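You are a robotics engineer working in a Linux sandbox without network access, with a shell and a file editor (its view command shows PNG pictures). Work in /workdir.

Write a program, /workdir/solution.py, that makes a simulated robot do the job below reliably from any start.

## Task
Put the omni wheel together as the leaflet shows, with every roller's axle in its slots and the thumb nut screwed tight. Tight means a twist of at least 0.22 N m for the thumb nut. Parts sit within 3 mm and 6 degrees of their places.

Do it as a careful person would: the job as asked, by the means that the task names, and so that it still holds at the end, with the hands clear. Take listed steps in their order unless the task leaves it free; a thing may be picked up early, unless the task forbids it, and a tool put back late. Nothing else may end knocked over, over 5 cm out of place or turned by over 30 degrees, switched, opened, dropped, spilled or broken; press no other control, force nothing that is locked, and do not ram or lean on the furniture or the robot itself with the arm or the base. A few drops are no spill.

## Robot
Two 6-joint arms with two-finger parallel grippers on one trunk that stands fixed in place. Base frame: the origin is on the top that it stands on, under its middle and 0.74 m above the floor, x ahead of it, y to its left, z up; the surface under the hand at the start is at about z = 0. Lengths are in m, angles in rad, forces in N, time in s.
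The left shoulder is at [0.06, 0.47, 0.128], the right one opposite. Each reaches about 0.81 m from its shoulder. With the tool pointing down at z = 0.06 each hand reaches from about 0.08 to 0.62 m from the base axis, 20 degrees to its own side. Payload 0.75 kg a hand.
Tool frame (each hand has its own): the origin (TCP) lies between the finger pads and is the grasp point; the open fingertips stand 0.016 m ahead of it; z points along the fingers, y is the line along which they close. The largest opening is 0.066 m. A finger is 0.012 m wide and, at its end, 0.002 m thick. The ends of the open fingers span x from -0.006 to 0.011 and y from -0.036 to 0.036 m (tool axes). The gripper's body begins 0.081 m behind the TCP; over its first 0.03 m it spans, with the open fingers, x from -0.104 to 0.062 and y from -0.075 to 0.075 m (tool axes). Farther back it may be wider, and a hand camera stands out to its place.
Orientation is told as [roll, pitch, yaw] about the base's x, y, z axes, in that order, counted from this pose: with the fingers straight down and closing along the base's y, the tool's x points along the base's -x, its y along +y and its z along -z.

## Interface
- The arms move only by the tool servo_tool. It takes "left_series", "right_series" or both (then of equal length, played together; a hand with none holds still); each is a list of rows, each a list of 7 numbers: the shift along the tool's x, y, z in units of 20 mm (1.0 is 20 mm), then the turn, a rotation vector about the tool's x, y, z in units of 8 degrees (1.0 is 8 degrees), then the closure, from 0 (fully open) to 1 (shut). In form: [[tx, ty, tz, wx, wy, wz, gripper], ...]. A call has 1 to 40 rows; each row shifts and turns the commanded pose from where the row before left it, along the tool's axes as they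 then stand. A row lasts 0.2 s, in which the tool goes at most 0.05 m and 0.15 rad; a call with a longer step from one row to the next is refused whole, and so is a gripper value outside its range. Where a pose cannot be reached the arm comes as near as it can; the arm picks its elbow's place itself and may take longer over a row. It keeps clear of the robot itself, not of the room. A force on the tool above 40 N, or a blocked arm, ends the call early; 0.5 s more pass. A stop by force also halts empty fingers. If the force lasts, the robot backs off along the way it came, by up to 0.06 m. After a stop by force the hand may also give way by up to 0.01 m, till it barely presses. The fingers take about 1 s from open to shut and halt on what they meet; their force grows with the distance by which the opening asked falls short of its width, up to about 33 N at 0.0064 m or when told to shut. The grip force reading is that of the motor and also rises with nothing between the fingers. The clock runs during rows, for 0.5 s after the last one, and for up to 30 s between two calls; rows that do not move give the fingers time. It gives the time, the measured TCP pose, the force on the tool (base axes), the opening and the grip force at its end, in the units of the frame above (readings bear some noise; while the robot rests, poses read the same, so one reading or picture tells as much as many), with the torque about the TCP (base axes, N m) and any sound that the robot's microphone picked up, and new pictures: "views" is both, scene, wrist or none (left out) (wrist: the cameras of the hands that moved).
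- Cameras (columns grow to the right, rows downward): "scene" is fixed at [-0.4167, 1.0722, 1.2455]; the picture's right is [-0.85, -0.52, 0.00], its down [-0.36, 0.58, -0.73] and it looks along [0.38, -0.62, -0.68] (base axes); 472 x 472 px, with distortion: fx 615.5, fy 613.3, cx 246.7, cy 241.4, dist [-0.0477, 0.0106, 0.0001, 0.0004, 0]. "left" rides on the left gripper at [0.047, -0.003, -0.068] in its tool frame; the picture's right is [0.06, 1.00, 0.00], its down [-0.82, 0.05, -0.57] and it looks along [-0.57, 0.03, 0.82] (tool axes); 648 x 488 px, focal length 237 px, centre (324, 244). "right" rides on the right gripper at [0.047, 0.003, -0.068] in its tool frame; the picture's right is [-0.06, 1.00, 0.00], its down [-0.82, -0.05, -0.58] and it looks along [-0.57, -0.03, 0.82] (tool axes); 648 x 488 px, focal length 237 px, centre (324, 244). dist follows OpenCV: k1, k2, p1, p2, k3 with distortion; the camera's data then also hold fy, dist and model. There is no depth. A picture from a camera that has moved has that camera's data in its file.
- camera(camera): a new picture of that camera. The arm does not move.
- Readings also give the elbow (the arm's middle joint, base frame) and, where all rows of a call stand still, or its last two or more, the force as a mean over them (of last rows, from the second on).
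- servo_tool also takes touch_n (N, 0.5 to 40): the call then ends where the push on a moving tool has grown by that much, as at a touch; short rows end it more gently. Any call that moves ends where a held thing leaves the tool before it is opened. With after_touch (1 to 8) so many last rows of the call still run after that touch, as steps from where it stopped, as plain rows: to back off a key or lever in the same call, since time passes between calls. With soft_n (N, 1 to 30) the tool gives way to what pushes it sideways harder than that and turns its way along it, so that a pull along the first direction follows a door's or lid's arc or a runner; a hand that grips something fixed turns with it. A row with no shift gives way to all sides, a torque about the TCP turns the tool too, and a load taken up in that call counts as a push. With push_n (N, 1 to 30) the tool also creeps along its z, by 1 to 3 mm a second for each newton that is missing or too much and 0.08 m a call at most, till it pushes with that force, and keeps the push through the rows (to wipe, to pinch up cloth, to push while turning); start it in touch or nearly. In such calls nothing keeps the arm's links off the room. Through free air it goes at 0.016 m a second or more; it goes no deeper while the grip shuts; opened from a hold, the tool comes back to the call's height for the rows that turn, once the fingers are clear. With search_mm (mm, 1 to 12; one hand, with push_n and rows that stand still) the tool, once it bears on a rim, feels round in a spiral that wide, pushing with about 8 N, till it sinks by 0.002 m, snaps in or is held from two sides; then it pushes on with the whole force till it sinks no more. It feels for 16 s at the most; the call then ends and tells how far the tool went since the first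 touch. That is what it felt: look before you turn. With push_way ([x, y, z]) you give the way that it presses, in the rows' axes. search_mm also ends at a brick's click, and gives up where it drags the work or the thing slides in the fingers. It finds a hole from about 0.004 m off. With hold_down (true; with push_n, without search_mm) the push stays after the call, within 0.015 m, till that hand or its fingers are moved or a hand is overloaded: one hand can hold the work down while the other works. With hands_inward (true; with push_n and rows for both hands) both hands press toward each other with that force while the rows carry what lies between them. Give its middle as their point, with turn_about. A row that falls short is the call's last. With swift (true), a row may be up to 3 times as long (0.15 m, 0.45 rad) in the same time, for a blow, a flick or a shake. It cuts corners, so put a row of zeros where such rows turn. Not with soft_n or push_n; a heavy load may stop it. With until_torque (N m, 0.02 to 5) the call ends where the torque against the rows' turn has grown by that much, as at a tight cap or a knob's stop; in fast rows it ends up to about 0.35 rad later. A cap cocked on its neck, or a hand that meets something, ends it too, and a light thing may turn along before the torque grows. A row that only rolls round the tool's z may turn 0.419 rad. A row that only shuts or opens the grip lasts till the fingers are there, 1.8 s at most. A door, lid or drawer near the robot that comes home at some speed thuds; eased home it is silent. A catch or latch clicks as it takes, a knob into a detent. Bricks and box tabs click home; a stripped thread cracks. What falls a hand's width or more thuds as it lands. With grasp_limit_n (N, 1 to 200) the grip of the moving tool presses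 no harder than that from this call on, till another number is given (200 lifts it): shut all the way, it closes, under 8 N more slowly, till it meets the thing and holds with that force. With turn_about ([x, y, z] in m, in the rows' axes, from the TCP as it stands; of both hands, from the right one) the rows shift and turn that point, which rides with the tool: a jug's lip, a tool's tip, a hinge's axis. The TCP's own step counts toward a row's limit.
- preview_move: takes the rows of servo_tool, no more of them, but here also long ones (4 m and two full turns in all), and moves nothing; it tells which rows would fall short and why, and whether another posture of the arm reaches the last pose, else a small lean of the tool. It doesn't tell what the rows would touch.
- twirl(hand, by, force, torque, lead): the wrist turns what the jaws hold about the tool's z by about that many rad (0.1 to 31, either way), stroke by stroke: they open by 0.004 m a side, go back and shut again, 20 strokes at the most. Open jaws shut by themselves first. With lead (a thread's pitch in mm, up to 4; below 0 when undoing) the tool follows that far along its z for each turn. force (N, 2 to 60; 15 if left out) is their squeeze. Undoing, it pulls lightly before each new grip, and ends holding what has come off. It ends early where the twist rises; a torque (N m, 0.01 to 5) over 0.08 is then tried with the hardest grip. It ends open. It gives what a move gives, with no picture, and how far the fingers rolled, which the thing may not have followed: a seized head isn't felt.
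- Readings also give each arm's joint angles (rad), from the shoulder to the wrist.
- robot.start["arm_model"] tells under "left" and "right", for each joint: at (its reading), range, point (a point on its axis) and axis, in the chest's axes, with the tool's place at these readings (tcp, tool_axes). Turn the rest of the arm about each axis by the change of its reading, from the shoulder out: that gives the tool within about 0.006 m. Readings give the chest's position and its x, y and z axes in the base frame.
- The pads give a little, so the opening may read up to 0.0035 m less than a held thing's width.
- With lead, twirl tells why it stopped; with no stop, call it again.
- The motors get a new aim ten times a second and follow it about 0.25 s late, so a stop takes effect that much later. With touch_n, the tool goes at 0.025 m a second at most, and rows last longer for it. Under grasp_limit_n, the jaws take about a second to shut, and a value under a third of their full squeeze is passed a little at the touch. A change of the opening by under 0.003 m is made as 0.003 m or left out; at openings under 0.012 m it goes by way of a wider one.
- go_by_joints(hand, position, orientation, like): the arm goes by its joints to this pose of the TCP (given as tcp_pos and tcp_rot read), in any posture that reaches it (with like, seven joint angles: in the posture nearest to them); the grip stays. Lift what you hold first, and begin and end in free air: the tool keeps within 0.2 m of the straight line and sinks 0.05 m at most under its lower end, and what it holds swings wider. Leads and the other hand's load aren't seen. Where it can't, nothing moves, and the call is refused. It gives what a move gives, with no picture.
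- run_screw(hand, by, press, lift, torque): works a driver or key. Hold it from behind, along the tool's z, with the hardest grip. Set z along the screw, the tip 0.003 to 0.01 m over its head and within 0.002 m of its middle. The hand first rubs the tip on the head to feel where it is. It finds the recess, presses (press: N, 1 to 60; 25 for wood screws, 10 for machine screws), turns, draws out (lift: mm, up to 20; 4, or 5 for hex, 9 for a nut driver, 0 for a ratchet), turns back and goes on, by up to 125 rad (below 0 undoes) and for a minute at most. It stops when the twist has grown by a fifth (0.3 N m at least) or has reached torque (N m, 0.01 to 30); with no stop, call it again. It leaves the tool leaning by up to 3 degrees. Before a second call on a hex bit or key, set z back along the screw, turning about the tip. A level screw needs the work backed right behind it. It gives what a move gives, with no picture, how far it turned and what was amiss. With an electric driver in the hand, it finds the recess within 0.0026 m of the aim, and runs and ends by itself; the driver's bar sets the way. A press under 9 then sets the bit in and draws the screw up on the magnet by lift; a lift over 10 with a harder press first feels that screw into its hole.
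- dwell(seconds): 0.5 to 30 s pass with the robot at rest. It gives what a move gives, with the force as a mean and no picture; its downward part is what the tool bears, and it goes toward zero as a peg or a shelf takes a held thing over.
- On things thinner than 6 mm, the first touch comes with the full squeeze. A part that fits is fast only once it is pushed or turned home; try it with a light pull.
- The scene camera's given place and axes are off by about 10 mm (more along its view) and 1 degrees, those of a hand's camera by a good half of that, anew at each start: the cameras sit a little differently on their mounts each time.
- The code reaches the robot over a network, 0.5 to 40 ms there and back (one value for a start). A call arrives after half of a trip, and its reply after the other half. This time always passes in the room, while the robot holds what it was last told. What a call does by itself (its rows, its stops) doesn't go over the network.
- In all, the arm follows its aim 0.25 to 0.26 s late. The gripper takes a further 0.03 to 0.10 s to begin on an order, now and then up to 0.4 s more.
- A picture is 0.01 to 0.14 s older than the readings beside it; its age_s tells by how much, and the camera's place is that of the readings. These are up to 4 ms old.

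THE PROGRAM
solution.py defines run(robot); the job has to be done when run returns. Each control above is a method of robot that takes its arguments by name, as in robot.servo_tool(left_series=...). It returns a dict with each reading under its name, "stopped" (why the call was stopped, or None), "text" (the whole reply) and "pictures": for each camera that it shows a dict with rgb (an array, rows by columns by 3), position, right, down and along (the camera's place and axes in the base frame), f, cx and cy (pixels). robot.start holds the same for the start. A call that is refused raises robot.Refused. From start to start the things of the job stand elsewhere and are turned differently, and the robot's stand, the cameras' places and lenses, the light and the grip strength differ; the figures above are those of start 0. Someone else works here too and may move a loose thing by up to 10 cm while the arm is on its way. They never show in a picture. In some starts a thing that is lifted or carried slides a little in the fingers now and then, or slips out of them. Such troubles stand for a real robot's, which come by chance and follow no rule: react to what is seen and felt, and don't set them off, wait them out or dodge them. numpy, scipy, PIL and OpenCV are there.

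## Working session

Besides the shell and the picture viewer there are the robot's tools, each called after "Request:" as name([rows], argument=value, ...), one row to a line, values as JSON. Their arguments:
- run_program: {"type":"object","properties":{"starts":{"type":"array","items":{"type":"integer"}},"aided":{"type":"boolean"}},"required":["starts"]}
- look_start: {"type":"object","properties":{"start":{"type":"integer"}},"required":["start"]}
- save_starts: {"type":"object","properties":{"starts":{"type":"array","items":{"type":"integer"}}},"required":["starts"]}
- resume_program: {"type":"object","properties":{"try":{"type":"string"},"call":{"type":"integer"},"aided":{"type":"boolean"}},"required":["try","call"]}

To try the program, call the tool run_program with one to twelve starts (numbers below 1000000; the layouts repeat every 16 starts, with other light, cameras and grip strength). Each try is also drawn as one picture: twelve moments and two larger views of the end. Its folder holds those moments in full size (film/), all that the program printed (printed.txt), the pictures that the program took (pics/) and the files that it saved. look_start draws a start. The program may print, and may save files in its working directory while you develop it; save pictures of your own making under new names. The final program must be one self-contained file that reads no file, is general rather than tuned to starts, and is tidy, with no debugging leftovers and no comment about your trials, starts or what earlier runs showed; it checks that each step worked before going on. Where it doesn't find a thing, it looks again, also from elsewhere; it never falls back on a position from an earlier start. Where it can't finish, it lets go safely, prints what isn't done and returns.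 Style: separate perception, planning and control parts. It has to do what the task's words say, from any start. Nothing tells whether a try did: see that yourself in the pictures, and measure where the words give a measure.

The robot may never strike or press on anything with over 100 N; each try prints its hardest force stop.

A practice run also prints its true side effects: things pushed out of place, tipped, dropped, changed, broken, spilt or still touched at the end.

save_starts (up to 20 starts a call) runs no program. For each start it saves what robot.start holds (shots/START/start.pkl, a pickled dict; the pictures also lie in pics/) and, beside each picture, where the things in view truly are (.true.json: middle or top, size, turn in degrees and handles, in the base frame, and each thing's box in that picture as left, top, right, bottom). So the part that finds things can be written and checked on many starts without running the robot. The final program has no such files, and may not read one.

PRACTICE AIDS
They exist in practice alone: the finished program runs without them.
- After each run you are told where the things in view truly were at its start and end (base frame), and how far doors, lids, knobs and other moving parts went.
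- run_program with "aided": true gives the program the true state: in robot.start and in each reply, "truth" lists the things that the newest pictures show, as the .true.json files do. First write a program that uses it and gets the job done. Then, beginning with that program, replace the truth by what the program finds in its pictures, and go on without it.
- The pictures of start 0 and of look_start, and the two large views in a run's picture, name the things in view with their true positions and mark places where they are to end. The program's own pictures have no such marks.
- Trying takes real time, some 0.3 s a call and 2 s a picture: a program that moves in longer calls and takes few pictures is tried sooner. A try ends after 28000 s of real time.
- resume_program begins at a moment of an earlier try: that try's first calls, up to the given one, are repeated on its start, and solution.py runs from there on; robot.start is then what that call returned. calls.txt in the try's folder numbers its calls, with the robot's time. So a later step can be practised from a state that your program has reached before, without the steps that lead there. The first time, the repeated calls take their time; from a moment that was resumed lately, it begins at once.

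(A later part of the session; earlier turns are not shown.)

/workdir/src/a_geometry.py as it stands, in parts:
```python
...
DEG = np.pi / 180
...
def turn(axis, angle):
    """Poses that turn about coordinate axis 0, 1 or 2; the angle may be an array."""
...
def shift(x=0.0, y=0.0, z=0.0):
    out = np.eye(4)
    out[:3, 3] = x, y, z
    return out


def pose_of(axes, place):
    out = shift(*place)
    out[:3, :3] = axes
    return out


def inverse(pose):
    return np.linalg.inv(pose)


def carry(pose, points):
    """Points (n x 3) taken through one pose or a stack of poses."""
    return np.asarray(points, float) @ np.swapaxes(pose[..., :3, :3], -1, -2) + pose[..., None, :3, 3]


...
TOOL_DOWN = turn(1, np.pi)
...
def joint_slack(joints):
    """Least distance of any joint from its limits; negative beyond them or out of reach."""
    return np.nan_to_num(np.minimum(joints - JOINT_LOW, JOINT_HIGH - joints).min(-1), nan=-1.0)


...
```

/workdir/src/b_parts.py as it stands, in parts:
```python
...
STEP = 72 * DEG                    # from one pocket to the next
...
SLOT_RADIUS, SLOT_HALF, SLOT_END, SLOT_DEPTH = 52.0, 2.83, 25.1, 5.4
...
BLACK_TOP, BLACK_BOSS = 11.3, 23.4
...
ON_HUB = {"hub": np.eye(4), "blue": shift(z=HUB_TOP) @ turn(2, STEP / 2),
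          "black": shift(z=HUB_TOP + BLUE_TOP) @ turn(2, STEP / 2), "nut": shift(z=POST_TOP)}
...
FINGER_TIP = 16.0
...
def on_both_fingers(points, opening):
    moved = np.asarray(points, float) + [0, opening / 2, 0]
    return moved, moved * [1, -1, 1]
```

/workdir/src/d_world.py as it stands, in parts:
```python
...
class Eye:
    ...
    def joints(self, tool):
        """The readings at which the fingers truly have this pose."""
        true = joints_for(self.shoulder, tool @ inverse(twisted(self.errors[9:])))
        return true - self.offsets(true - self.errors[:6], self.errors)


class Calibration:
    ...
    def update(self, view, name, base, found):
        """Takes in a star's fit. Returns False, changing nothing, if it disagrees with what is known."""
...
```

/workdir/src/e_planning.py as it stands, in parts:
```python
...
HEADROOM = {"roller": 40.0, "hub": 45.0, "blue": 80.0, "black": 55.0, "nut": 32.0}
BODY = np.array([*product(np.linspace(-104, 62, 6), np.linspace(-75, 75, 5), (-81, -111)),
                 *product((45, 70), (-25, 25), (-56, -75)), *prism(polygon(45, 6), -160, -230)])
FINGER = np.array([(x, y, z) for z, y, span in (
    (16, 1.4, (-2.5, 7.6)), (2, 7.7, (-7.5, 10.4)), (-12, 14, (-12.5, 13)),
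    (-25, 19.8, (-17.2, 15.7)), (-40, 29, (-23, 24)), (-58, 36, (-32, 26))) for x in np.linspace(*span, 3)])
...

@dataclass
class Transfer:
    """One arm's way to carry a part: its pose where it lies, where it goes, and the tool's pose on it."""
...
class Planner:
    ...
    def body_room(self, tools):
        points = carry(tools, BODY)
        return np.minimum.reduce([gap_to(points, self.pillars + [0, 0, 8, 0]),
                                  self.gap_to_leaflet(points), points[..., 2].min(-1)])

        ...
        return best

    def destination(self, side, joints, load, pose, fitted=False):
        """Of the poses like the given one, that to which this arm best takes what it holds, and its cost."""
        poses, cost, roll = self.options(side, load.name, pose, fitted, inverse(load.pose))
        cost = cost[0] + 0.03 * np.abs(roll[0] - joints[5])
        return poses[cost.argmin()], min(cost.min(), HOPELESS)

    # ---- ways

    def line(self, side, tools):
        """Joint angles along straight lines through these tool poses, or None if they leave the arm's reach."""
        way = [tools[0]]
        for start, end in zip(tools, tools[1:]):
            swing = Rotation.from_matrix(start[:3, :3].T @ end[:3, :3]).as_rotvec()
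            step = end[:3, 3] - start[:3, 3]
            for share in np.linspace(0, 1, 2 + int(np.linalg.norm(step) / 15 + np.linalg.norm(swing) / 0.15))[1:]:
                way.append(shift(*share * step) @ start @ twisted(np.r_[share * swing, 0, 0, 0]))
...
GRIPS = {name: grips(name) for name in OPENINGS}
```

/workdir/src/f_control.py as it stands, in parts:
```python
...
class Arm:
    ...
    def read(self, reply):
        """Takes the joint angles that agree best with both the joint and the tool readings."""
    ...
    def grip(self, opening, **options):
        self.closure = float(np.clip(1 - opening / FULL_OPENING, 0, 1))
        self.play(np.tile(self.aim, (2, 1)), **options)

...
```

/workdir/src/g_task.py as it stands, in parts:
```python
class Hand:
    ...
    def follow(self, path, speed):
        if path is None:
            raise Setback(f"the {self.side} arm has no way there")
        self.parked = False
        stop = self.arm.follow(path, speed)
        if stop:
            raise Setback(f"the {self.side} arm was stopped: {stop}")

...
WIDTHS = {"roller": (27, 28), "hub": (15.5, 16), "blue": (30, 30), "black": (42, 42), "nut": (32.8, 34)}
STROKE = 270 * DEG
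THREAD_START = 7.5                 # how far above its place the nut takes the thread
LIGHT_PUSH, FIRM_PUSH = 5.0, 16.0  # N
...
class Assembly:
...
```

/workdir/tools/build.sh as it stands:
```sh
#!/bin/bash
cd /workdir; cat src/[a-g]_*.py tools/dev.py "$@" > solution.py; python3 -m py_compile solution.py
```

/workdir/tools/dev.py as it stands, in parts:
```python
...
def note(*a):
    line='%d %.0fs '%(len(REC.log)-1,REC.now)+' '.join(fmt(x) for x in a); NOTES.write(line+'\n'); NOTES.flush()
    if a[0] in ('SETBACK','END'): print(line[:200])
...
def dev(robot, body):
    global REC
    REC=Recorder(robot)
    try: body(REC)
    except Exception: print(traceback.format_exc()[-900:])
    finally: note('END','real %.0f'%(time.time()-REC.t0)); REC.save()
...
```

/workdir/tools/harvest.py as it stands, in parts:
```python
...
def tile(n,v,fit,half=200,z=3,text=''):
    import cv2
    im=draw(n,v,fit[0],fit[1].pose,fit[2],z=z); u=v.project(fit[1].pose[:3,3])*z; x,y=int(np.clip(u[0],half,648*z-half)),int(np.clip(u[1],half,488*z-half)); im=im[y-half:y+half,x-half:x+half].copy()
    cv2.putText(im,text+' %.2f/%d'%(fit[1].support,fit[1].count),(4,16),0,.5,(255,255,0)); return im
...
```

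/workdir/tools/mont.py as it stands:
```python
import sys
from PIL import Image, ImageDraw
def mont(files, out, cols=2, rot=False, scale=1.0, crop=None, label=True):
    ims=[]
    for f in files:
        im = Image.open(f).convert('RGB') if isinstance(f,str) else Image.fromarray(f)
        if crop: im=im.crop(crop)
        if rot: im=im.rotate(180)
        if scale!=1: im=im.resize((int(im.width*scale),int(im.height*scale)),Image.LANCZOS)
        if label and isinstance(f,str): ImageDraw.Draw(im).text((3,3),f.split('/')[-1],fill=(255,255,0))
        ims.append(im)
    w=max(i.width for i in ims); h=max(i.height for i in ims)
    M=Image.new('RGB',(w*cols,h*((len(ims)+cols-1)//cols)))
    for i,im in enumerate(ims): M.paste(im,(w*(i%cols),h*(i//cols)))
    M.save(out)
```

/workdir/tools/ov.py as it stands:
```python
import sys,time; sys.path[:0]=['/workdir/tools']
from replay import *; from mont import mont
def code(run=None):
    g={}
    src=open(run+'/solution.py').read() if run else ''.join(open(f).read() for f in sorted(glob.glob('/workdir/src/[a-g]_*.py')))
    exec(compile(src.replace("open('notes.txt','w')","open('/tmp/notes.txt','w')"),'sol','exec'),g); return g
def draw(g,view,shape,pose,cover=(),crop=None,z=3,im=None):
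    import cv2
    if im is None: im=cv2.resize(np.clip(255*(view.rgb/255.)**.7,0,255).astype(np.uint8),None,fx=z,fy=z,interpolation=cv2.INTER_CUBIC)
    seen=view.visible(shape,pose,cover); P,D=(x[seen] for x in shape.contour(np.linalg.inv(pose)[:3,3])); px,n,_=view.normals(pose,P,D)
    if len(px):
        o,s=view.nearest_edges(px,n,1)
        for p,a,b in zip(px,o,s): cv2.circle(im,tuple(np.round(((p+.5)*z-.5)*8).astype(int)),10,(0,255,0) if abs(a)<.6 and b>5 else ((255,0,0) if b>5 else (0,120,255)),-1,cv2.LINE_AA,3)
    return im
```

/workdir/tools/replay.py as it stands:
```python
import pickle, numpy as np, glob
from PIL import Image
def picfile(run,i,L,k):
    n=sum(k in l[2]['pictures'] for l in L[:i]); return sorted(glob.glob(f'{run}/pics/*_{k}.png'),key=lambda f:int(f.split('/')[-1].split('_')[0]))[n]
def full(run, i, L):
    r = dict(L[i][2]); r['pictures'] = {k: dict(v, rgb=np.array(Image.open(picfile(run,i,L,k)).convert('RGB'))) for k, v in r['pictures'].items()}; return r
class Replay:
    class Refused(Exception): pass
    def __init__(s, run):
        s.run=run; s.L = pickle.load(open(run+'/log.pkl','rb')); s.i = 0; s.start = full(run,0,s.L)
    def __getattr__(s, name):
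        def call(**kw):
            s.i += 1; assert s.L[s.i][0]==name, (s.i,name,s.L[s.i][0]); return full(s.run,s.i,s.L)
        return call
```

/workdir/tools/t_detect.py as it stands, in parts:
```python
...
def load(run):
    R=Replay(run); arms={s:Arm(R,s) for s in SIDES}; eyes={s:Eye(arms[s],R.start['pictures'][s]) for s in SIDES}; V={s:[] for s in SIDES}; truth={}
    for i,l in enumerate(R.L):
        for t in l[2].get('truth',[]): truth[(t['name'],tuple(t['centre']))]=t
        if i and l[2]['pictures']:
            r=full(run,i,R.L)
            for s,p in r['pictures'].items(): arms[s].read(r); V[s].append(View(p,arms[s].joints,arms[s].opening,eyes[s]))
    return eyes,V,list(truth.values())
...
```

Request:
resume_program(try="016_start3", call=159, aided=true)

```text
start 3: the program ran to its end; ended at 402 s after 32 calls; force stops 0; side effects: none; picture: runs/017_start3/film.png
truly, at the start (base frame, m): wheel hub middle [0.271, 0.03, 0.042], turned 69.0 degrees; blue hub plate middle [0.337, 0.447, 0.021], turned 51.0 degrees; black hub plate middle [0.141, -0.314, 0.012], turned -110.0 degrees; roller middle [0.149, 0.243, 0.021], turned 0.0 degrees; roller middle [0.207, 0.243, 0.021], turned 0.0 degrees; roller middle [0.265, 0.243, 0.021], turned 0.0 degrees; roller middle [0.324, 0.242, 0.021], turned 180.0 degrees; roller middle [0.382, 0.242, 0.021], turned 180.0 degrees; roller middle [0.123, -0.156, 0.021], turned 10.0 degrees; roller middle [0.18, -0.146, 0.021], turned 10.0 degrees; roller middle [0.237, -0.136, 0.021], turned 10.0 degrees; roller middle [0.295, -0.125, 0.021], turned -170.0 degrees; roller middle [0.352, -0.115, 0.021], turned -170.0 degrees; thumb nut middle [0.294, -0.347, 0.007], turned -62.0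 degrees; roller holder middle [0.238, -0.135, 0.011], turned -80.0 degrees; wheel leaflet middle [0.564, -0.045, 0.133], turned -90.0 degrees
truly, at the end (base frame, m): wheel hub middle [0.279, 0.054, 0.042], turned 17.0 degrees; blue hub plate middle [0.28, 0.054, 0.039], turned -55.0 degrees; black hub plate middle [0.282, 0.054, 0.06], turned -176.0 degrees; roller middle [0.149, 0.243, 0.021], turned 0.0 degrees; roller middle [0.207, 0.243, 0.021], turned 0.0 degrees; roller middle [0.265, 0.243, 0.021], turned 0.0 degrees; roller middle [0.324, 0.242, 0.021], turned 180.0 degrees; roller middle [0.382, 0.242, 0.021], turned 180.0 degrees; roller middle [0.123, -0.156, 0.021], turned 10.0 degrees; roller middle [0.18, -0.146, 0.021], turned 10.0 degrees; roller middle [0.237, -0.136, 0.021], turned 10.0 degrees; roller middle [0.295, -0.125, 0.021], turned -170.0 degrees; roller middle [0.352, -0.115, 0.021], turned -170.0 degrees; thumb nut middle [0.28, 0.054, 0.08], turned -50.0 degrees; roller holder middle [0.265, 0.243, 0.011], turned -90.0 degrees; roller holder middle [0.238, -0.135, 0.011], turned -80.0 degrees
Traceback (most recent call last):
  File "solution.py", line 1843, in dev
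    try: body(REC)
         ~~~~^^^^^
  File "solution.py", line 1871, in body
    note('final',job.sight_started_nut(hand)[1][2,3],tr(hand.arm.reply))
                 ~~~~~~~~~~~~~~~~~~~~~^^^^^^
  File "solution.py", line 1698, in sight_started_nut
    wheel = self.world.hub_under(self.sight_wheel(hand, view))
                                 ~~~~~~~~~~~~~~~~^^^^^^^^^^^^
  File "solution.py", line 1516, in sight_wheel
    raise Setback("the wheel is not where it was")
<run_path>.Setback: the wheel is not where it was

32 402s END real 181
```

```bash
cd /workdir; cat runs/017_start3/notes.txt | cut -c1-300; cd tools; python3 - <<'E'
import glob,numpy as np
from PIL import Image
from mont import mont
F=sorted(glob.glob('/workdir/runs/017_start3/pics/*_right.png')); print(len(F),F[:3])
ims=[np.array(Image.open(f).convert('RGB').crop((204,170,444,370)).resize((600,500),Image.BICUBIC)) for f in [F[i] for i in (-24,-23,-19,-15,-10,-2)]]
mont([(255*(i/255.)**.55).astype(np.uint8) for i in ims],'/workdir/view/a.png',3)
E
```

```text
1 358s star black 0.90/230
1 358s started nut  0.82/83
1 358s gap 1.21 -2.57 -24.37 [('wheel', [0.275, 0.046, 0.042], 47.0, 0), ('thumb', [0.276, 0.047, 0.08], 123.0, 0)]
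6 373s at nut [ 0.2  0.  -0.5]deg [-0.4  0.4 -0.4]
8 376s 0 [278.2  45.6  93.2] F [ 8.2 18.2 12.9] T [-0.75, 0.2, 0.07] roll -2.18 w 0.03 None  [([0.275, 0.045, 0.042], 45.0), ([0.276, 0.046, 0.08], 116.0)]
9 377s 1 [278.3  45.9  92.8] F [ 3.9  5.4 14.3] T [-0.81, 0.24, 0.11] roll -2.04 w 0.03 None  [([0.275, 0.046, 0.042], 44.0), ([0.276, 0.047, 0.08], 108.0)]
10 378s 2 [278.6  46.9  92.5] F [ 3.8 12.  20.4] T [-0.88, 0.14, 0.09] roll -1.90 w 0.03 None  [([0.275, 0.047, 0.042], 43.0), ([0.276, 0.048, 0.08], 100.0)]
11 379s 3 [278.7  46.9  92.2] F [ 3.7  5.8 19.9] T [-0.76, 0.28, 0.07] roll -1.76 w 0.03 None  [([0.275, 0.047, 0.042], 43.0), ([0.276, 0.048, 0.08], 92.0)]
12 380s 4 [278.6  46.9  92.1] F [ 2.5  6.3 23.1] T [-0.89, 0.21, 0.11] roll -1.62 w 0.03 None  [([0.275, 0.047, 0.042], 43.0), ([0.276, 0.048, 0.08], 84.0)]
13 381s 5 [278.9  47.   89.4] F [ 1.   3.4 20.4] T [-0.72, 0.17, 0.07] roll -1.48 w 0.03 None  [([0.275, 0.048, 0.042], 43.0), ([0.276, 0.049, 0.08], 77.0)]
14 382s 6 [278.9  47.3  88.6] F [ 2.3  5.3 20.6] T [-0.74, 0.26, 0.1] roll -1.35 w 0.03 None  [([0.276, 0.048, 0.042], 43.0), ([0.277, 0.049, 0.08], 69.0)]
15 384s 7 [278.8  47.3  88.3] F [ 4.2  9.1 23.7] T [-0.92, 0.34, 0.16] roll -1.21 w 0.03 None  [([0.276, 0.048, 0.042], 43.0), ([0.277, 0.049, 0.08], 61.0)]
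16 385s 8 [278.7  47.4  88.2] F [ 4.9  8.6 23.8] T [-1.1, 0.3, 0.29] roll -1.08 w 0.03 None  [([0.276, 0.049, 0.042], 42.0), ([0.277, 0.05, 0.08], 54.0)]
17 386s 9 [279.3  47.8  88.3] F [ -4.  -11.   14.9] T [-0.59, 0.06, 0.37] roll -0.94 w 0.03 None  [([0.276, 0.049, 0.042], 39.0), ([0.277, 0.05, 0.08], 46.0)]
18 387s 10 [279.5  48.8  88.2] F [ 2.3  3.  23.4] T [-0.99, 0.34, 0.42] roll -0.81 w 0.03 None  [([0.277, 0.051, 0.042], 36.0), ([0.278, 0.051, 0.08], 39.0)]
19 388s 11 [279.7  49.   88.3] F [ -7.8 -19.9  12.2] T [0.03, -0.13, 0.35] roll -0.66 w 0.03 None  [([0.277, 0.051, 0.042], 32.0), ([0.278, 0.052, 0.08], 31.0)]
20 389s 12 [279.9  49.6  87.8] F [ 4.5  7.5 28.7] T [-0.94, 0.59, 0.47] roll -0.53 w 0.03 None  [([0.277, 0.052, 0.042], 29.0), ([0.278, 0.053, 0.08], 23.0)]
21 390s 13 [279.9  49.5  88. ] F [ 4.6  8.1 21.5] T [-0.68, 0.29, 0.42] roll -0.39 w 0.03 None  [([0.277, 0.052, 0.042], 25.0), ([0.279, 0.053, 0.08], 15.0)]
22 392s 14 [279.7  49.6  87.7] F [-0.6 -5.9 18.9] T [-0.38, -0.06, 0.27] roll -0.24 w 0.03 None  [([0.278, 0.052, 0.042], 23.0), ([0.279, 0.053, 0.08], 7.0)]
23 393s 15 [279.5  49.7  87.6] F [ 1.4  2.6 23.1] T [-0.63, 0.25, 0.22] roll -0.10 w 0.03 None  [([0.278, 0.053, 0.042], 22.0), ([0.279, 0.053, 0.08], -1.0)]
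24 394s 16 [279.3  49.9  87.5] F [ 3.6  8.  24. ] T [-0.7, -0.07, 0.26] roll 0.04 w 0.03 None  [([0.278, 0.053, 0.042], 22.0), ([0.279, 0.053, 0.08], -9.0)]
25 395s 17 [279.7  50.6  87.8] F [-3.2 -9.3 18.8] T [-0.82, -0.53, 0.42] roll 0.16 w 0.03 None  [([0.278, 0.054, 0.042], 19.0), ([0.28, 0.054, 0.08], -16.0)]
26 396s 18 [280.6  52.   87.7] F [ 7.1 14.4 29.7] T [-1.03, -0.22, 0.4] roll 0.31 w 0.03 None  [([0.279, 0.054, 0.042], 18.0), ([0.28, 0.054, 0.08], -25.0)]
27 397s 19 [280.9  52.5  88.1] F [ 0.3 -1.8 18.2] T [-0.63, -0.43, 0.3] roll 0.45 w 0.03 None  [([0.279, 0.054, 0.042], 18.0), ([0.28, 0.054, 0.08], -34.0)]
28 398s 20 [280.8  52.6  88.2] F [-0.7 -3.7 20.9] T [-0.92, -0.35, 0.48] roll 0.59 w 0.03 None  [([0.279, 0.054, 0.042], 17.0), ([0.28, 0.054, 0.08], -41.0)]
29 399s 21 [281.8  52.7  88.5] F [ 3.7  8.  26.2] T [-1.2, -0.31, 0.51] roll 0.71 w 0.03 None  [([0.279, 0.054, 0.042], 17.0), ([0.28, 0.054, 0.08], -49.0)]
29 399s stroke [ 3.8  7.8 -6. ] F [ 3.7  8.  26.2] T [-1.2, -0.31, 0.51] roll 0.71 w 0.03 None 
32 402s star black 0.19/47
32 402s END real 181
24 ['/workdir/runs/017_start3/pics/195_right.png', '/workdir/runs/017_start3/pics/203_right.png', '/workdir/runs/017_start3/pics/204_right.png']
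```

View /workdir/view/a.png

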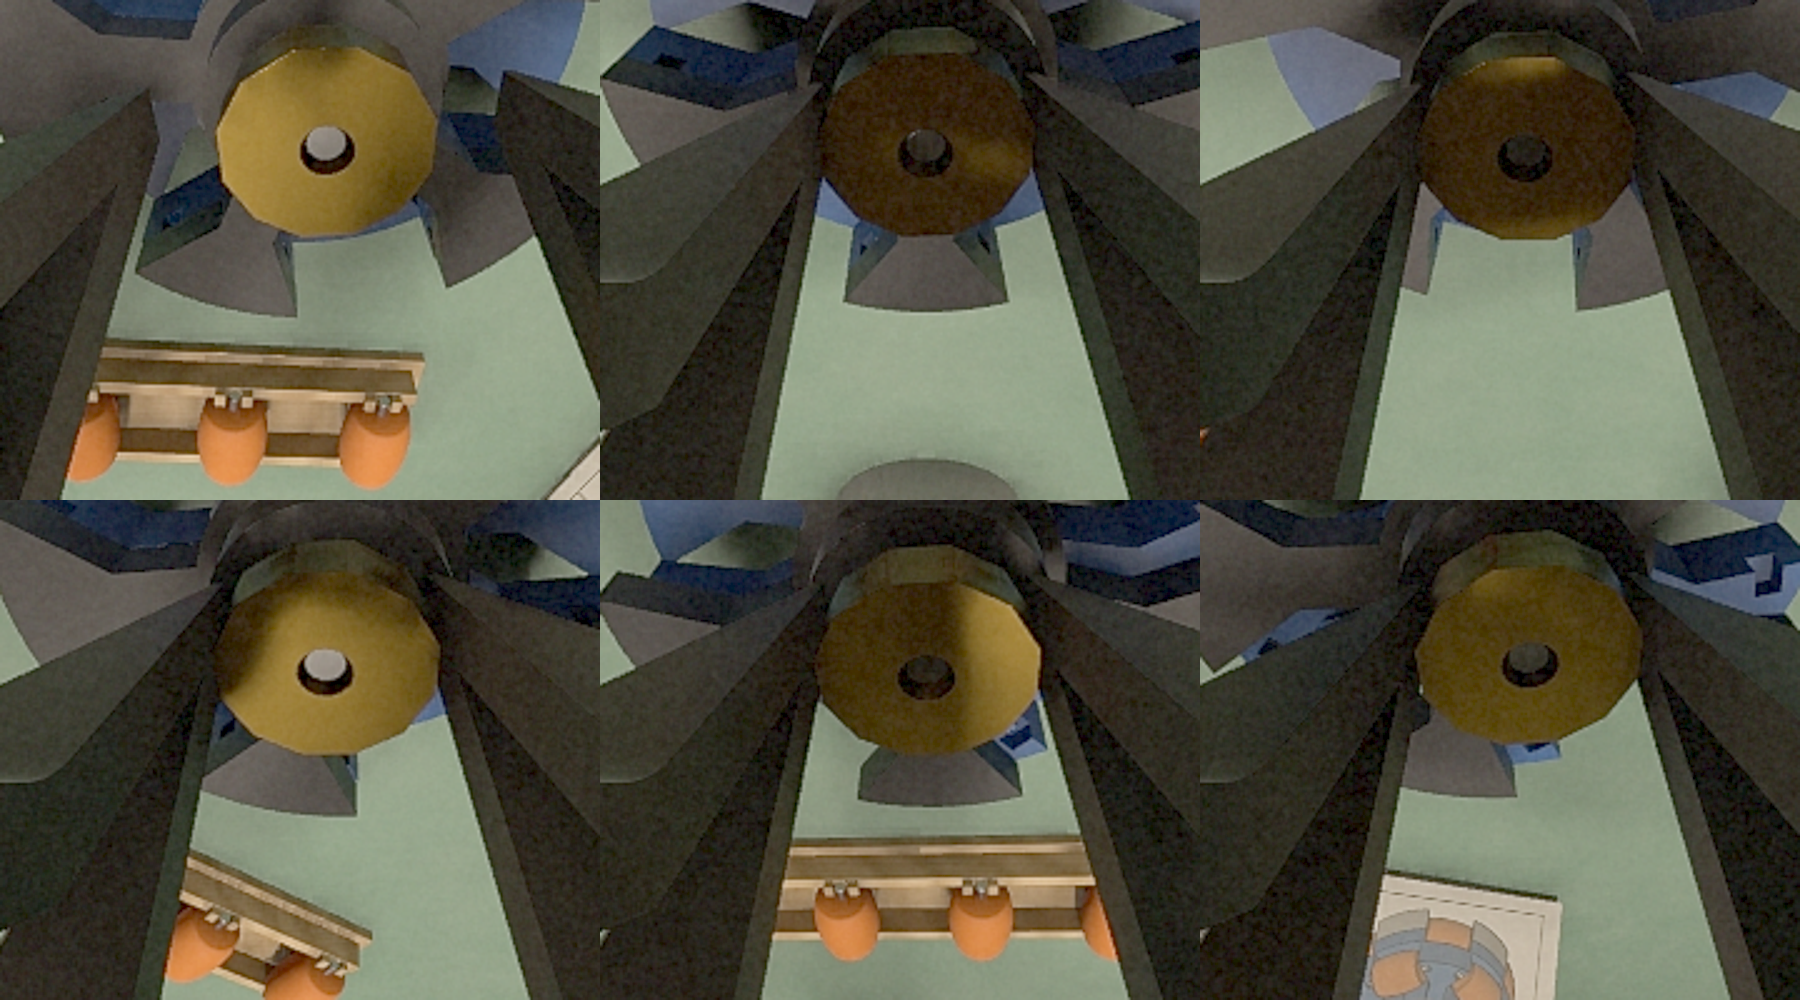

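```bash
cd /workdir; cat > tools/p_x.py <<'E'
def run(robot):
    def body(robot):
        job=Assembly(robot); L,R=job.hands['left'],job.hands['right']; out=[]
        def go(h,t): h.follow(np.linspace(h.arm.joints,h.eye.joints(t),12),150)
        go(R,shift(300,-120,160)@TOOL_DOWN)
        t=shift(260,60,270)@turn(2,-75*DEG)@turn(1,-55*DEG)@TOOL_DOWN
        note(L.eye.joints(t))
        angles=Rotation.from_matrix((t@TOOL_DOWN)[:3,:3]).as_euler('xyz')
        L.arm.read(robot.go_by_joints(hand='left',position=(t[:3,3]/1000).tolist(),orientation=angles.tolist())); L.arm.aim=L.arm.joints
        for yaw,op in ((0,66),(90,66),(90,0),(180,0)):
            go(R,shift(300,-120,160)@turn(2,yaw*DEG)@TOOL_DOWN); R.arm.grip(op)
            r=robot.camera(camera='left'); out.append((r['pictures']['left'],R.tool,R.arm.opening))
        pickle.dump(out,open('shots.pkl','wb'))
    dev(robot,body)
E
tools/build.sh tools/p_x.py
```

```text
(no output)
```

Request:
run_program(starts=[3], aided=true)

```text
start 3: the program ran to its end; ended at 4 s after 3 calls; force stops 0; side effects: none; picture: runs/018_start3/film.png
truly, at the start (base frame, m): wheel hub middle [0.271, 0.03, 0.042], turned 69.0 degrees; blue hub plate middle [0.337, 0.447, 0.021], turned 51.0 degrees; black hub plate middle [0.141, -0.314, 0.012], turned -110.0 degrees; roller middle [0.149, 0.243, 0.021], turned 0.0 degrees; roller middle [0.207, 0.243, 0.021], turned 0.0 degrees; roller middle [0.265, 0.243, 0.021], turned 0.0 degrees; roller middle [0.324, 0.242, 0.021], turned 180.0 degrees; roller middle [0.382, 0.242, 0.021], turned 180.0 degrees; roller middle [0.123, -0.156, 0.021], turned 10.0 degrees; roller middle [0.18, -0.146, 0.021], turned 10.0 degrees; roller middle [0.237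, -0.136, 0.021], turned 10.0 degrees; roller middle [0.295, -0.125, 0.021], turned -170.0 degrees; roller middle [0.352, -0.115, 0.021], turned -170.0 degrees; thumb nut middle [0.294, -0.347, 0.007], turned -62.0 degrees; roller holder middle [0.238, -0.135, 0.011], turned -80.0 degrees; wheel leaflet middle [0.564, -0.045, 0.133], turned -90.0 degrees
truly, at the end (base frame, m): wheel hub middle [0.271, 0.03, 0.042], turned 69.0 degrees; blue hub plate middle [0.337, 0.447, 0.021], turned 51.0 degrees; black hub plate middle [0.141, -0.314, 0.012], turned -110.0 degrees; roller middle [0.149, 0.243, 0.021], turned 0.0 degrees; roller middle [0.207, 0.243, 0.021], turned 0.0 degrees; roller middle [0.265, 0.243, 0.021], turned 0.0 degrees; roller middle [0.324, 0.242, 0.021], turned 180.0 degrees; roller middle [0.382, 0.242, 0.021], turned 180.0 degrees; roller middle [0.123, -0.156, 0.021], turned 10.0 degrees; roller middle [0.18, -0.146, 0.021], turned 10.0 degrees; roller middle [0.237, -0.136, 0.021], turned 10.0 degrees; roller middle [0.295, -0.125, 0.021], turned -170.0 degrees; roller middle [0.352, -0.115, 0.021], turned -170.0 degrees; thumb nut middle [0.294, -0.347, 0.007], turned -62.0 degrees; roller holder middle [0.238, -0.135, 0.011], turned -80.0 degrees; roller holder middle [0.265, 0.243, 0.011], turned -90.0 degrees
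Traceback (most recent call last):
  File "solution.py", line 1843, in dev
    try: body(REC)
         ~~~~^^^^^
  File "solution.py", line 1868, in body
    note(L.eye.joints(t))
    ~~~~^^^^^^^^^^^^^^^^^
  File "solution.py", line 1829, in note
    if a[0] in ('SETBACK','END'): print(line[:200])
       ^^^^^^^^^^^^^^^^^^^^^^^^^
ValueError: The truth value of an array with more than one element is ambiguous. Use a.any() or a.all()

3 4s END real 5
```

```bash
cd /workdir; sed -i "s/note(L.eye.joints(t))/note('q',L.eye.joints(t))/; s/shift(260,60,270)/shift(265,60,250)/" tools/p_x.py; tools/build.sh tools/p_x.py
```

```text
(no output)
```

Request:
run_program(starts=[3], aided=true)

```text
start 3: the program ran to its end; ended at 26 s after 16 calls; force stops 0; side effects: none; picture: runs/019_start3/film.png
truly, at the start (base frame, m): wheel hub middle [0.271, 0.03, 0.042], turned 69.0 degrees; blue hub plate middle [0.337, 0.447, 0.021], turned 51.0 degrees; black hub plate middle [0.141, -0.314, 0.012], turned -110.0 degrees; roller middle [0.149, 0.243, 0.021], turned 0.0 degrees; roller middle [0.207, 0.243, 0.021], turned 0.0 degrees; roller middle [0.265, 0.243, 0.021], turned 0.0 degrees; roller middle [0.324, 0.242, 0.021], turned 180.0 degrees; roller middle [0.382, 0.242, 0.021], turned 180.0 degrees; roller middle [0.123, -0.156, 0.021], turned 10.0 degrees; roller middle [0.18, -0.146, 0.021], turned 10.0 degrees; roller middle [0.237, -0.136, 0.021], turned 10.0 degrees; roller middle [0.295, -0.125, 0.021], turned -170.0 degrees; roller middle [0.352, -0.115, 0.021], turned -170.0 degrees; thumb nut middle [0.294, -0.347, 0.007], turned -62.0 degrees; roller holder middle [0.238, -0.135, 0.011], turned -80.0 degrees; wheel leaflet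 middle [0.564, -0.045, 0.133], turned -90.0 degrees
truly, at the end (base frame, m): wheel hub middle [0.271, 0.03, 0.042], turned 69.0 degrees; blue hub plate middle [0.337, 0.447, 0.021], turned 51.0 degrees; black hub plate middle [0.141, -0.314, 0.012], turned -110.0 degrees; roller middle [0.149, 0.243, 0.021], turned 0.0 degrees; roller middle [0.207, 0.243, 0.021], turned 0.0 degrees; roller middle [0.265, 0.243, 0.021], turned 0.0 degrees; roller middle [0.324, 0.242, 0.021], turned 180.0 degrees; roller middle [0.382, 0.242, 0.021], turned 180.0 degrees; roller middle [0.123, -0.156, 0.021], turned 10.0 degrees; roller middle [0.18, -0.146, 0.021], turned 10.0 degrees; roller middle [0.237, -0.136, 0.021], turned 10.0 degrees; roller middle [0.295, -0.125, 0.021], turned -170.0 degrees; roller middle [0.352, -0.115, 0.021], turned -170.0 degrees; thumb nut middle [0.294, -0.347, 0.007], turned -62.0 degrees; roller holder middle [0.238, -0.135, 0.011], turned -80.0 degrees; wheel leaflet middle [0.564, -0.045, 0.133], turned -90.0 degrees
16 26s END real 27
```

```bash
cd /workdir/tools; cat > o.py <<'E'
from ov import *
import cv2
g=code(); globals().update({k:v for k,v in g.items() if not k.startswith('__')}); ims=[]
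for pic,tool,op in pickle.load(open('/workdir/runs/019_start3/shots.pkl','rb')):
    cam=pose_of(np.c_[pic['right'],pic['down'],pic['along']],1000*pic['position']); z=2
    im=cv2.resize((255*(pic['rgb']/255.)**.55).astype(np.uint8),None,fx=z,fy=z,interpolation=cv2.INTER_CUBIC)
    for P,c in ((BODY,(255,0,0)),(np.vstack(on_both_fingers(FINGER,op)),(0,255,255))):
        p=carry(inverse(cam)@tool,P); u=(p[:,:2]/p[:,2:]*pic['f']+[pic['cx'],pic['cy']])*z
        for a in u: cv2.circle(im,tuple(np.round(a).astype(int)),2,c,-1)
    ims.append(im[100:800,250:1100])
mont(ims,'/workdir/view/a.png',2)
E
python3 o.py
```

```text
(no output)
```

View /workdir/view/a.png

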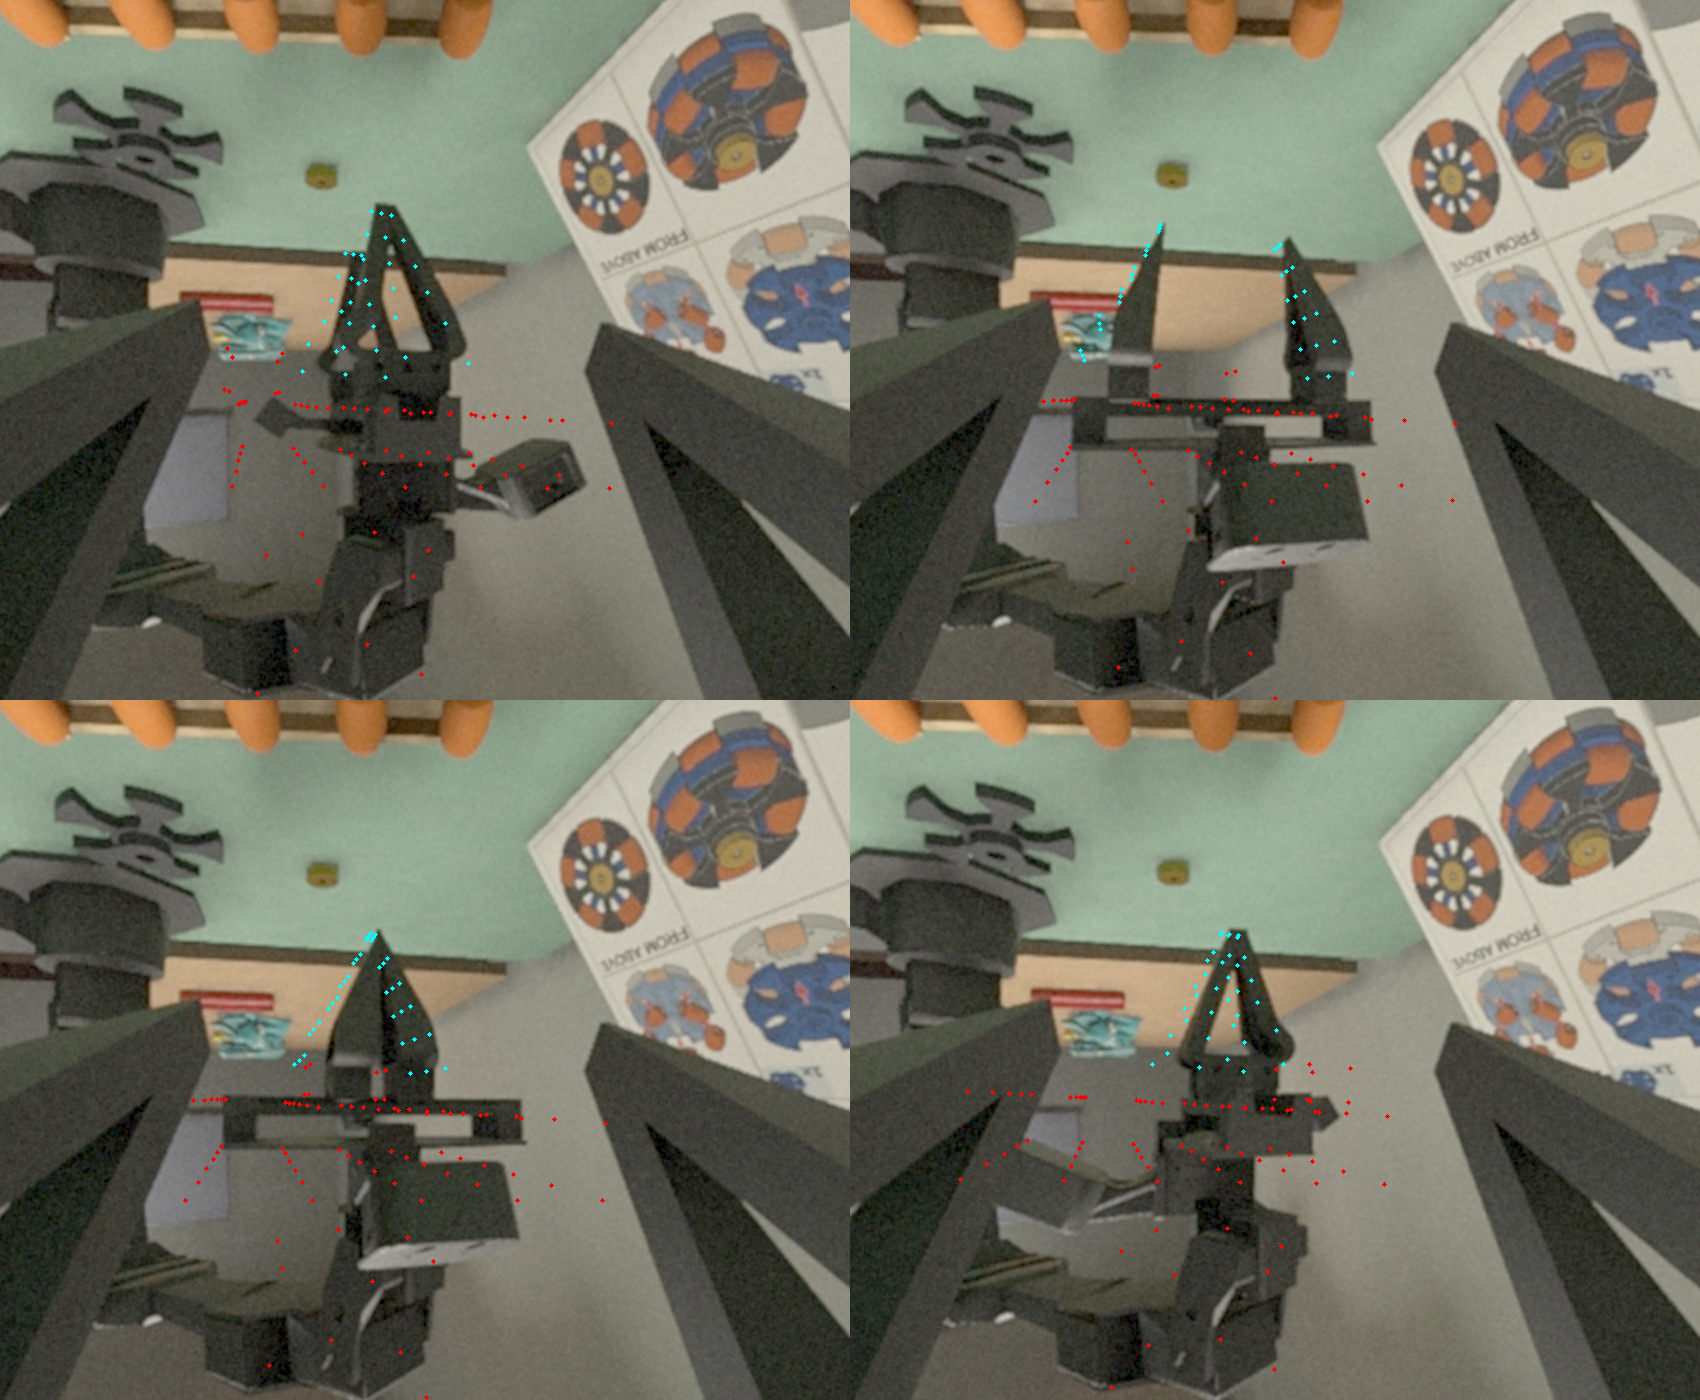

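```bash
cd /workdir/tools; cat > o.py <<'E'
from ov import *
import cv2
g=code(); globals().update({k:v for k,v in g.items() if not k.startswith('__')}); ims=[]
B=np.array([(-25,25,-75,75,-106,-79),(20,64,-14,14,-96,-66),(-106,-24,-26,26,-138,-92),(-42,42,-42,42,-235,-106)],float)
for pic,tool,op in pickle.load(open('/workdir/runs/019_start3/shots.pkl','rb')):
    cam=pose_of(np.c_[pic['right'],pic['down'],pic['along']],1000*pic['position']); z=2
    im=cv2.resize((255*(pic['rgb']/255.)**.55).astype(np.uint8),None,fx=z,fy=z,interpolation=cv2.INTER_CUBIC)
    for b,c in zip(B,((255,0,0),(0,255,0),(255,255,0),(0,200,255))):
        P=np.array(list(product(b[:2],b[2:4],b[4:]))); p=carry(inverse(cam)@tool,P); u=(p[:,:2]/p[:,2:]*pic['f']+[pic['cx'],pic['cy']])*z+[12,-2]
        for i in range(8):
            for j in (1,2,4): cv2.line(im,tuple(np.round(u[i]).astype(int)),tuple(np.round(u[i^j]).astype(int)),c,1)
    ims.append(im[250:850,350:1000])
mont(ims,'/workdir/view/a.png',2)
E
python3 o.py
```

```text
(no output)
```

View /workdir/view/a.png

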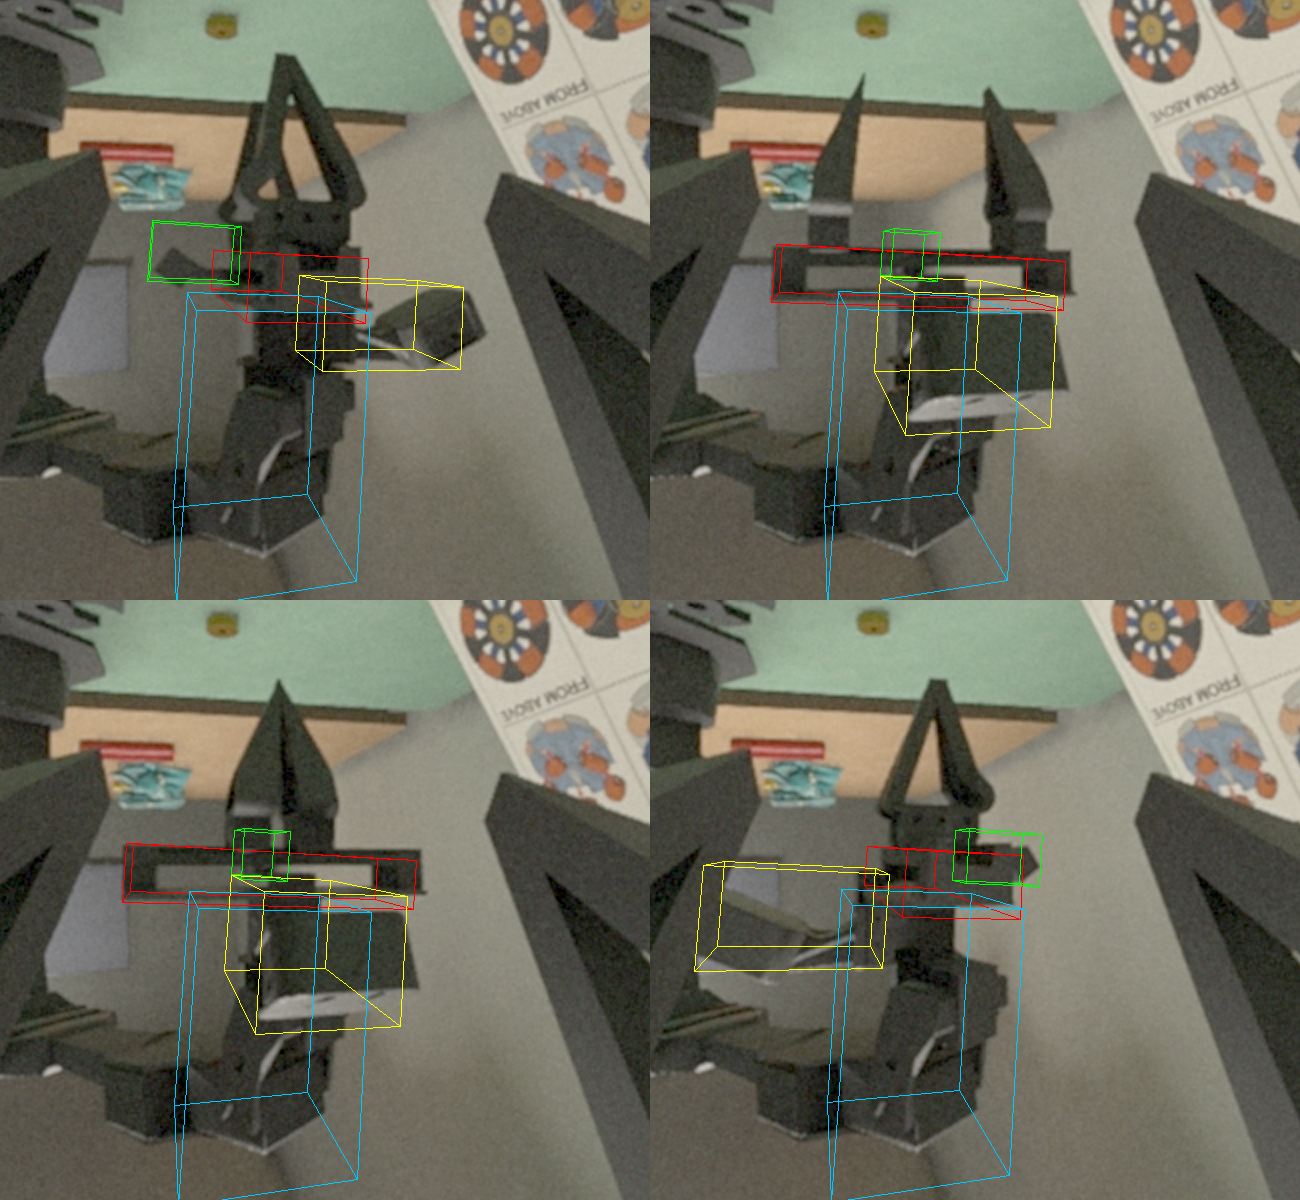

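```bash
cd /workdir; python3 - <<'E'
p='src/e_planning.py'; s=open(p).read()
a=s.index("BODY = np.array("); b=s.index("FINGER = np.array(")
s=s[:a]+'''HAND_BOXES = np.array([[(-25, -75, -106), (25, 75, -79)],        # opposite corners of: the rail
                       [(20, -14, -96), (64, 14, -70)],          # the camera
                       [(-106, -26, -145), (-24, 26, -94)],      # the box across from it
                       [(-42, -42, -235), (42, 42, -106)],       # the wrist
                       [(-32, -52, -79), (26, 52, -25)]], float)  # the fingers' roots
HAND_POINTS = np.array([point for box in HAND_BOXES for point in product(*np.linspace(*box, 3).T)])
BODY = HAND_POINTS[:-27]
'''+s[b:]
s=s.replace('''@dataclass
class Transfer:''','''def gap_between(tools, others):
    """Least distance between hands in these poses."""
    def one_way(pose):
        points = carry(pose, HAND_POINTS)[..., None, :]
        outside = np.maximum(np.maximum(HAND_BOXES[:, 0] - points, points - HAND_BOXES[:, 1]), 0)
        return np.linalg.norm(outside, axis=-1).min((-1, -2))

    return np.minimum(one_way(inverse(others) @ tools), one_way(inverse(tools) @ others))


@dataclass
class Transfer:''')
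s=s.replace('''    # ---- ways
''','''    def brace(self, side, turner):
        """A pose in which one hand presses on the black plate, and the wrist roll at which the other,
        the turner, can start short strokes on the nut beside it; None if there is none."""
        heads = self.wheel @ ON_HUB["black"] @ turn(2, (np.arange(5) + 0.5) * STEP) @ shift(SLOT_RADIUS, 0, BLACK_TOP)
        swing, lean, roll = np.array(list(product(range(-45, 46, 15), (38, 45, 52), (-20, 0, 20)))).T * DEG
        manners = turn(2, swing) @ turn(1, lean) @ TOOL_DOWN @ turn(2, roll) @ shift(2.5, 0, -FINGER_TIP)
        tools = (heads[:, None] @ manners).reshape(-1, 4, 4)
        slack = joint_slack(self.eyes[side].joints(np.array([tools, tools @ BRACE_APPROACH]))).min(0)
        room = np.minimum(self.body_room(tools), self.body_room(tools @ BRACE_APPROACH))
        cost = 1.5 * np.exp(-slack / 0.25) + 3 * np.exp(-room / 12) + np.tile(0.3 * swing ** 2 + roll ** 2, 5)
        able = [k for k in np.argsort(cost)[:40] if slack[k] > 0.03 and room[k] > 5]
        joints = np.tile(self.eyes[turner].joints(self.wheel @ ON_HUB["nut"] @ GRIPS["nut"][0][0]), (21, 1))
        joints[:, 5] = np.arange(-150, 151, 15) * DEG
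        turners, width = self.eyes[turner].tool(joints), int(round(SHORT_STROKE / (15 * DEG))) + 3
        choices = []
        for k in able:
            gaps = np.minimum(gap_between(tools[k], turners), self.body_room(turners))
            for first in range(len(joints) - width + 1):
                if (gap := gaps[first:first + width].min()) > 8:
                    choices.append((cost[k] + 4 * np.exp(-gap / 15), k, joints[first + 1, 5], gap))
        if not choices:
            return None
        note("brace", min(choices), slack[min(choices)[1]], room[min(choices)[1]], [x[min(choices)[1] % len(swing)] / DEG for x in (swing, lean, roll)])
        _, k, start, _ = min(choices)
        return tools[k], start

    # ---- ways
''')
s=s.replace('''HAND_BOXES = np''','''STROKE, SHORT_STROKE = 270 * DEG, 90 * DEG      # of the wrist on the nut: alone, and beside the other hand
BRACE_APPROACH = shift(12, 0, -45)
HAND_BOXES = np''',1)
open(p,'w').write(s)
p='src/g_task.py'; s=open(p).read()
s=s.replace("STROKE = 270 * DEG\n","")
open(p,'w').write(s)
E
cat tools/t_plan.py
```

```text
import sys,time,pickle,json,glob
for f in 'a_geometry b_parts c_perception d_world e_planning f_control'.split(): exec(compile(open(f'/workdir/src/{f}.py').read(),f,'exec'))
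np.set_printoptions(precision=2,suppress=True,linewidth=200)
def note(*a): pass
class R: pass
def setup(k):
    r=R(); r.start=pickle.load(open(f'/workdir/shots/{k}/start.pkl','rb')); arms={s:Arm(r,s) for s in SIDES}; eyes={s:Eye(arms[s],r.start['pictures'][s]) for s in SIDES}
    T={}
    for f in glob.glob(f'/workdir/shots/{k}/pics/*.true.json'):
        j=json.load(open(f)); j=j if isinstance(j,list) else j.get('things',j)
        for t in j: T[t['name'],tuple(t['centre'])]=t
    w=World(list(eyes.values())); w.leaflet={4:shift(490,-23),9:shift(510,84),10:shift(518,-107),14:shift(503,-6),2:shift(530,60)}.get(k,shift(515,0))
    for (n,c),t in T.items():
        p=shift(c[0]*1000,c[1]*1000)@turn(2,t['yaw']*DEG)
        if n=='roller':
            if all(apart(p,r)>20 for r in w.rollers): w.rollers.append(shift(z=21)@p@turn(2,np.pi/2))
        elif n=='roller holder':
            for i in range(-2,3):
                if all(apart(p@shift(0,58.1*i,21),r)>20 for r in w.rollers): w.rollers.append(p@shift(0,58.1*i,21))
        elif n=='thumb nut': w.nut=p
        elif 'leaf' in n: w.leaflet=p@turn(2,np.pi/2)@shift(-96.5)
        else:
            m={'wheel hub':'hub','blue hub plate':'blue','black hub plate':'black'}[n]; w.calibration.restart(m,p@turn(2,STEP/2*(m=='blue'))); w.placed.add(m)
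    w.holder_seats=[s[:2,3] for s in w.rollers]
    return w,eyes,arms
if __name__=='__main__':
  for k in range(16):
    w,eyes,arms=setup(k); t=time.time(); out=''; PL=lambda:Planner(w,eyes)
    def rt(way):
        name=way.name; up=shift(z=HEADROOM[name]); a=way.source@way.grip; b=way.target@way.grip
        if way.cost>=HOPELESS: return ' XX'
        r=PL().route(way.side,eyes[way.side].joints(up@a),up@b,30,Load(name,inverse(way.grip)))
        return f' {way.side[0]}{way.cost:.1f}'+('' if r is not None else '!')
    def restand(gain):
        o=PL().outlook(); way=PL().better_stand(gain)
        if way is None: return f' (stay {o:.0f})'
        new=way.target@inverse(way.source)@w.pose(w.top); old=w.wheel[:2,3]; w.placed.discard(w.top); r=rt(way); w.calibration.restart(w.top,new); w.placed.add(w.top)
        return f' (move {old.round()}>{new[:2,3].round()}{r} {o:.0f}>{PL().outlook():.0f})'
    def fit(name):
        way=PL().fitting(name); o=''
        if way.cost>=HOPELESS:
            way=PL().relay(name,w.pose(name),w.wheel@ON_HUB[name])
            if way is None: return ' NORELAY'
            if name=='nut': w.nut=None
            w.placed.discard(name); o=' relay'+rt(way)
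            if name=='nut': w.nut=way.target
            else: w.calibration.restart(name,way.target); w.placed.add(name)
            way=PL().fitting(name)
        w.placed.discard(name)
        if name=='nut': w.nut=None
        return ' ['+o+rt(way)+']'
    out+=restand(4)
    for plate in ('blue','black'):
        for i in range(5):
            if not w.rollers: break
            for again in range(2):
                n,p,way=min((x for x in PL().roller_shares() if x[0]==w.top),key=lambda x:x[2].cost)
                if way.cost<HOPELESS or again: break
                out+=restand(1)
            w.rollers=[r for r in w.rollers if apart(r,way.source)>5]; out+=rt(way); w.filled[w.top].add(p)
        out+=fit(plate); w.add_plate(plate)
    print(k,out+fit('nut'),'%.0fs'%(time.time()-t),flush=True)
```

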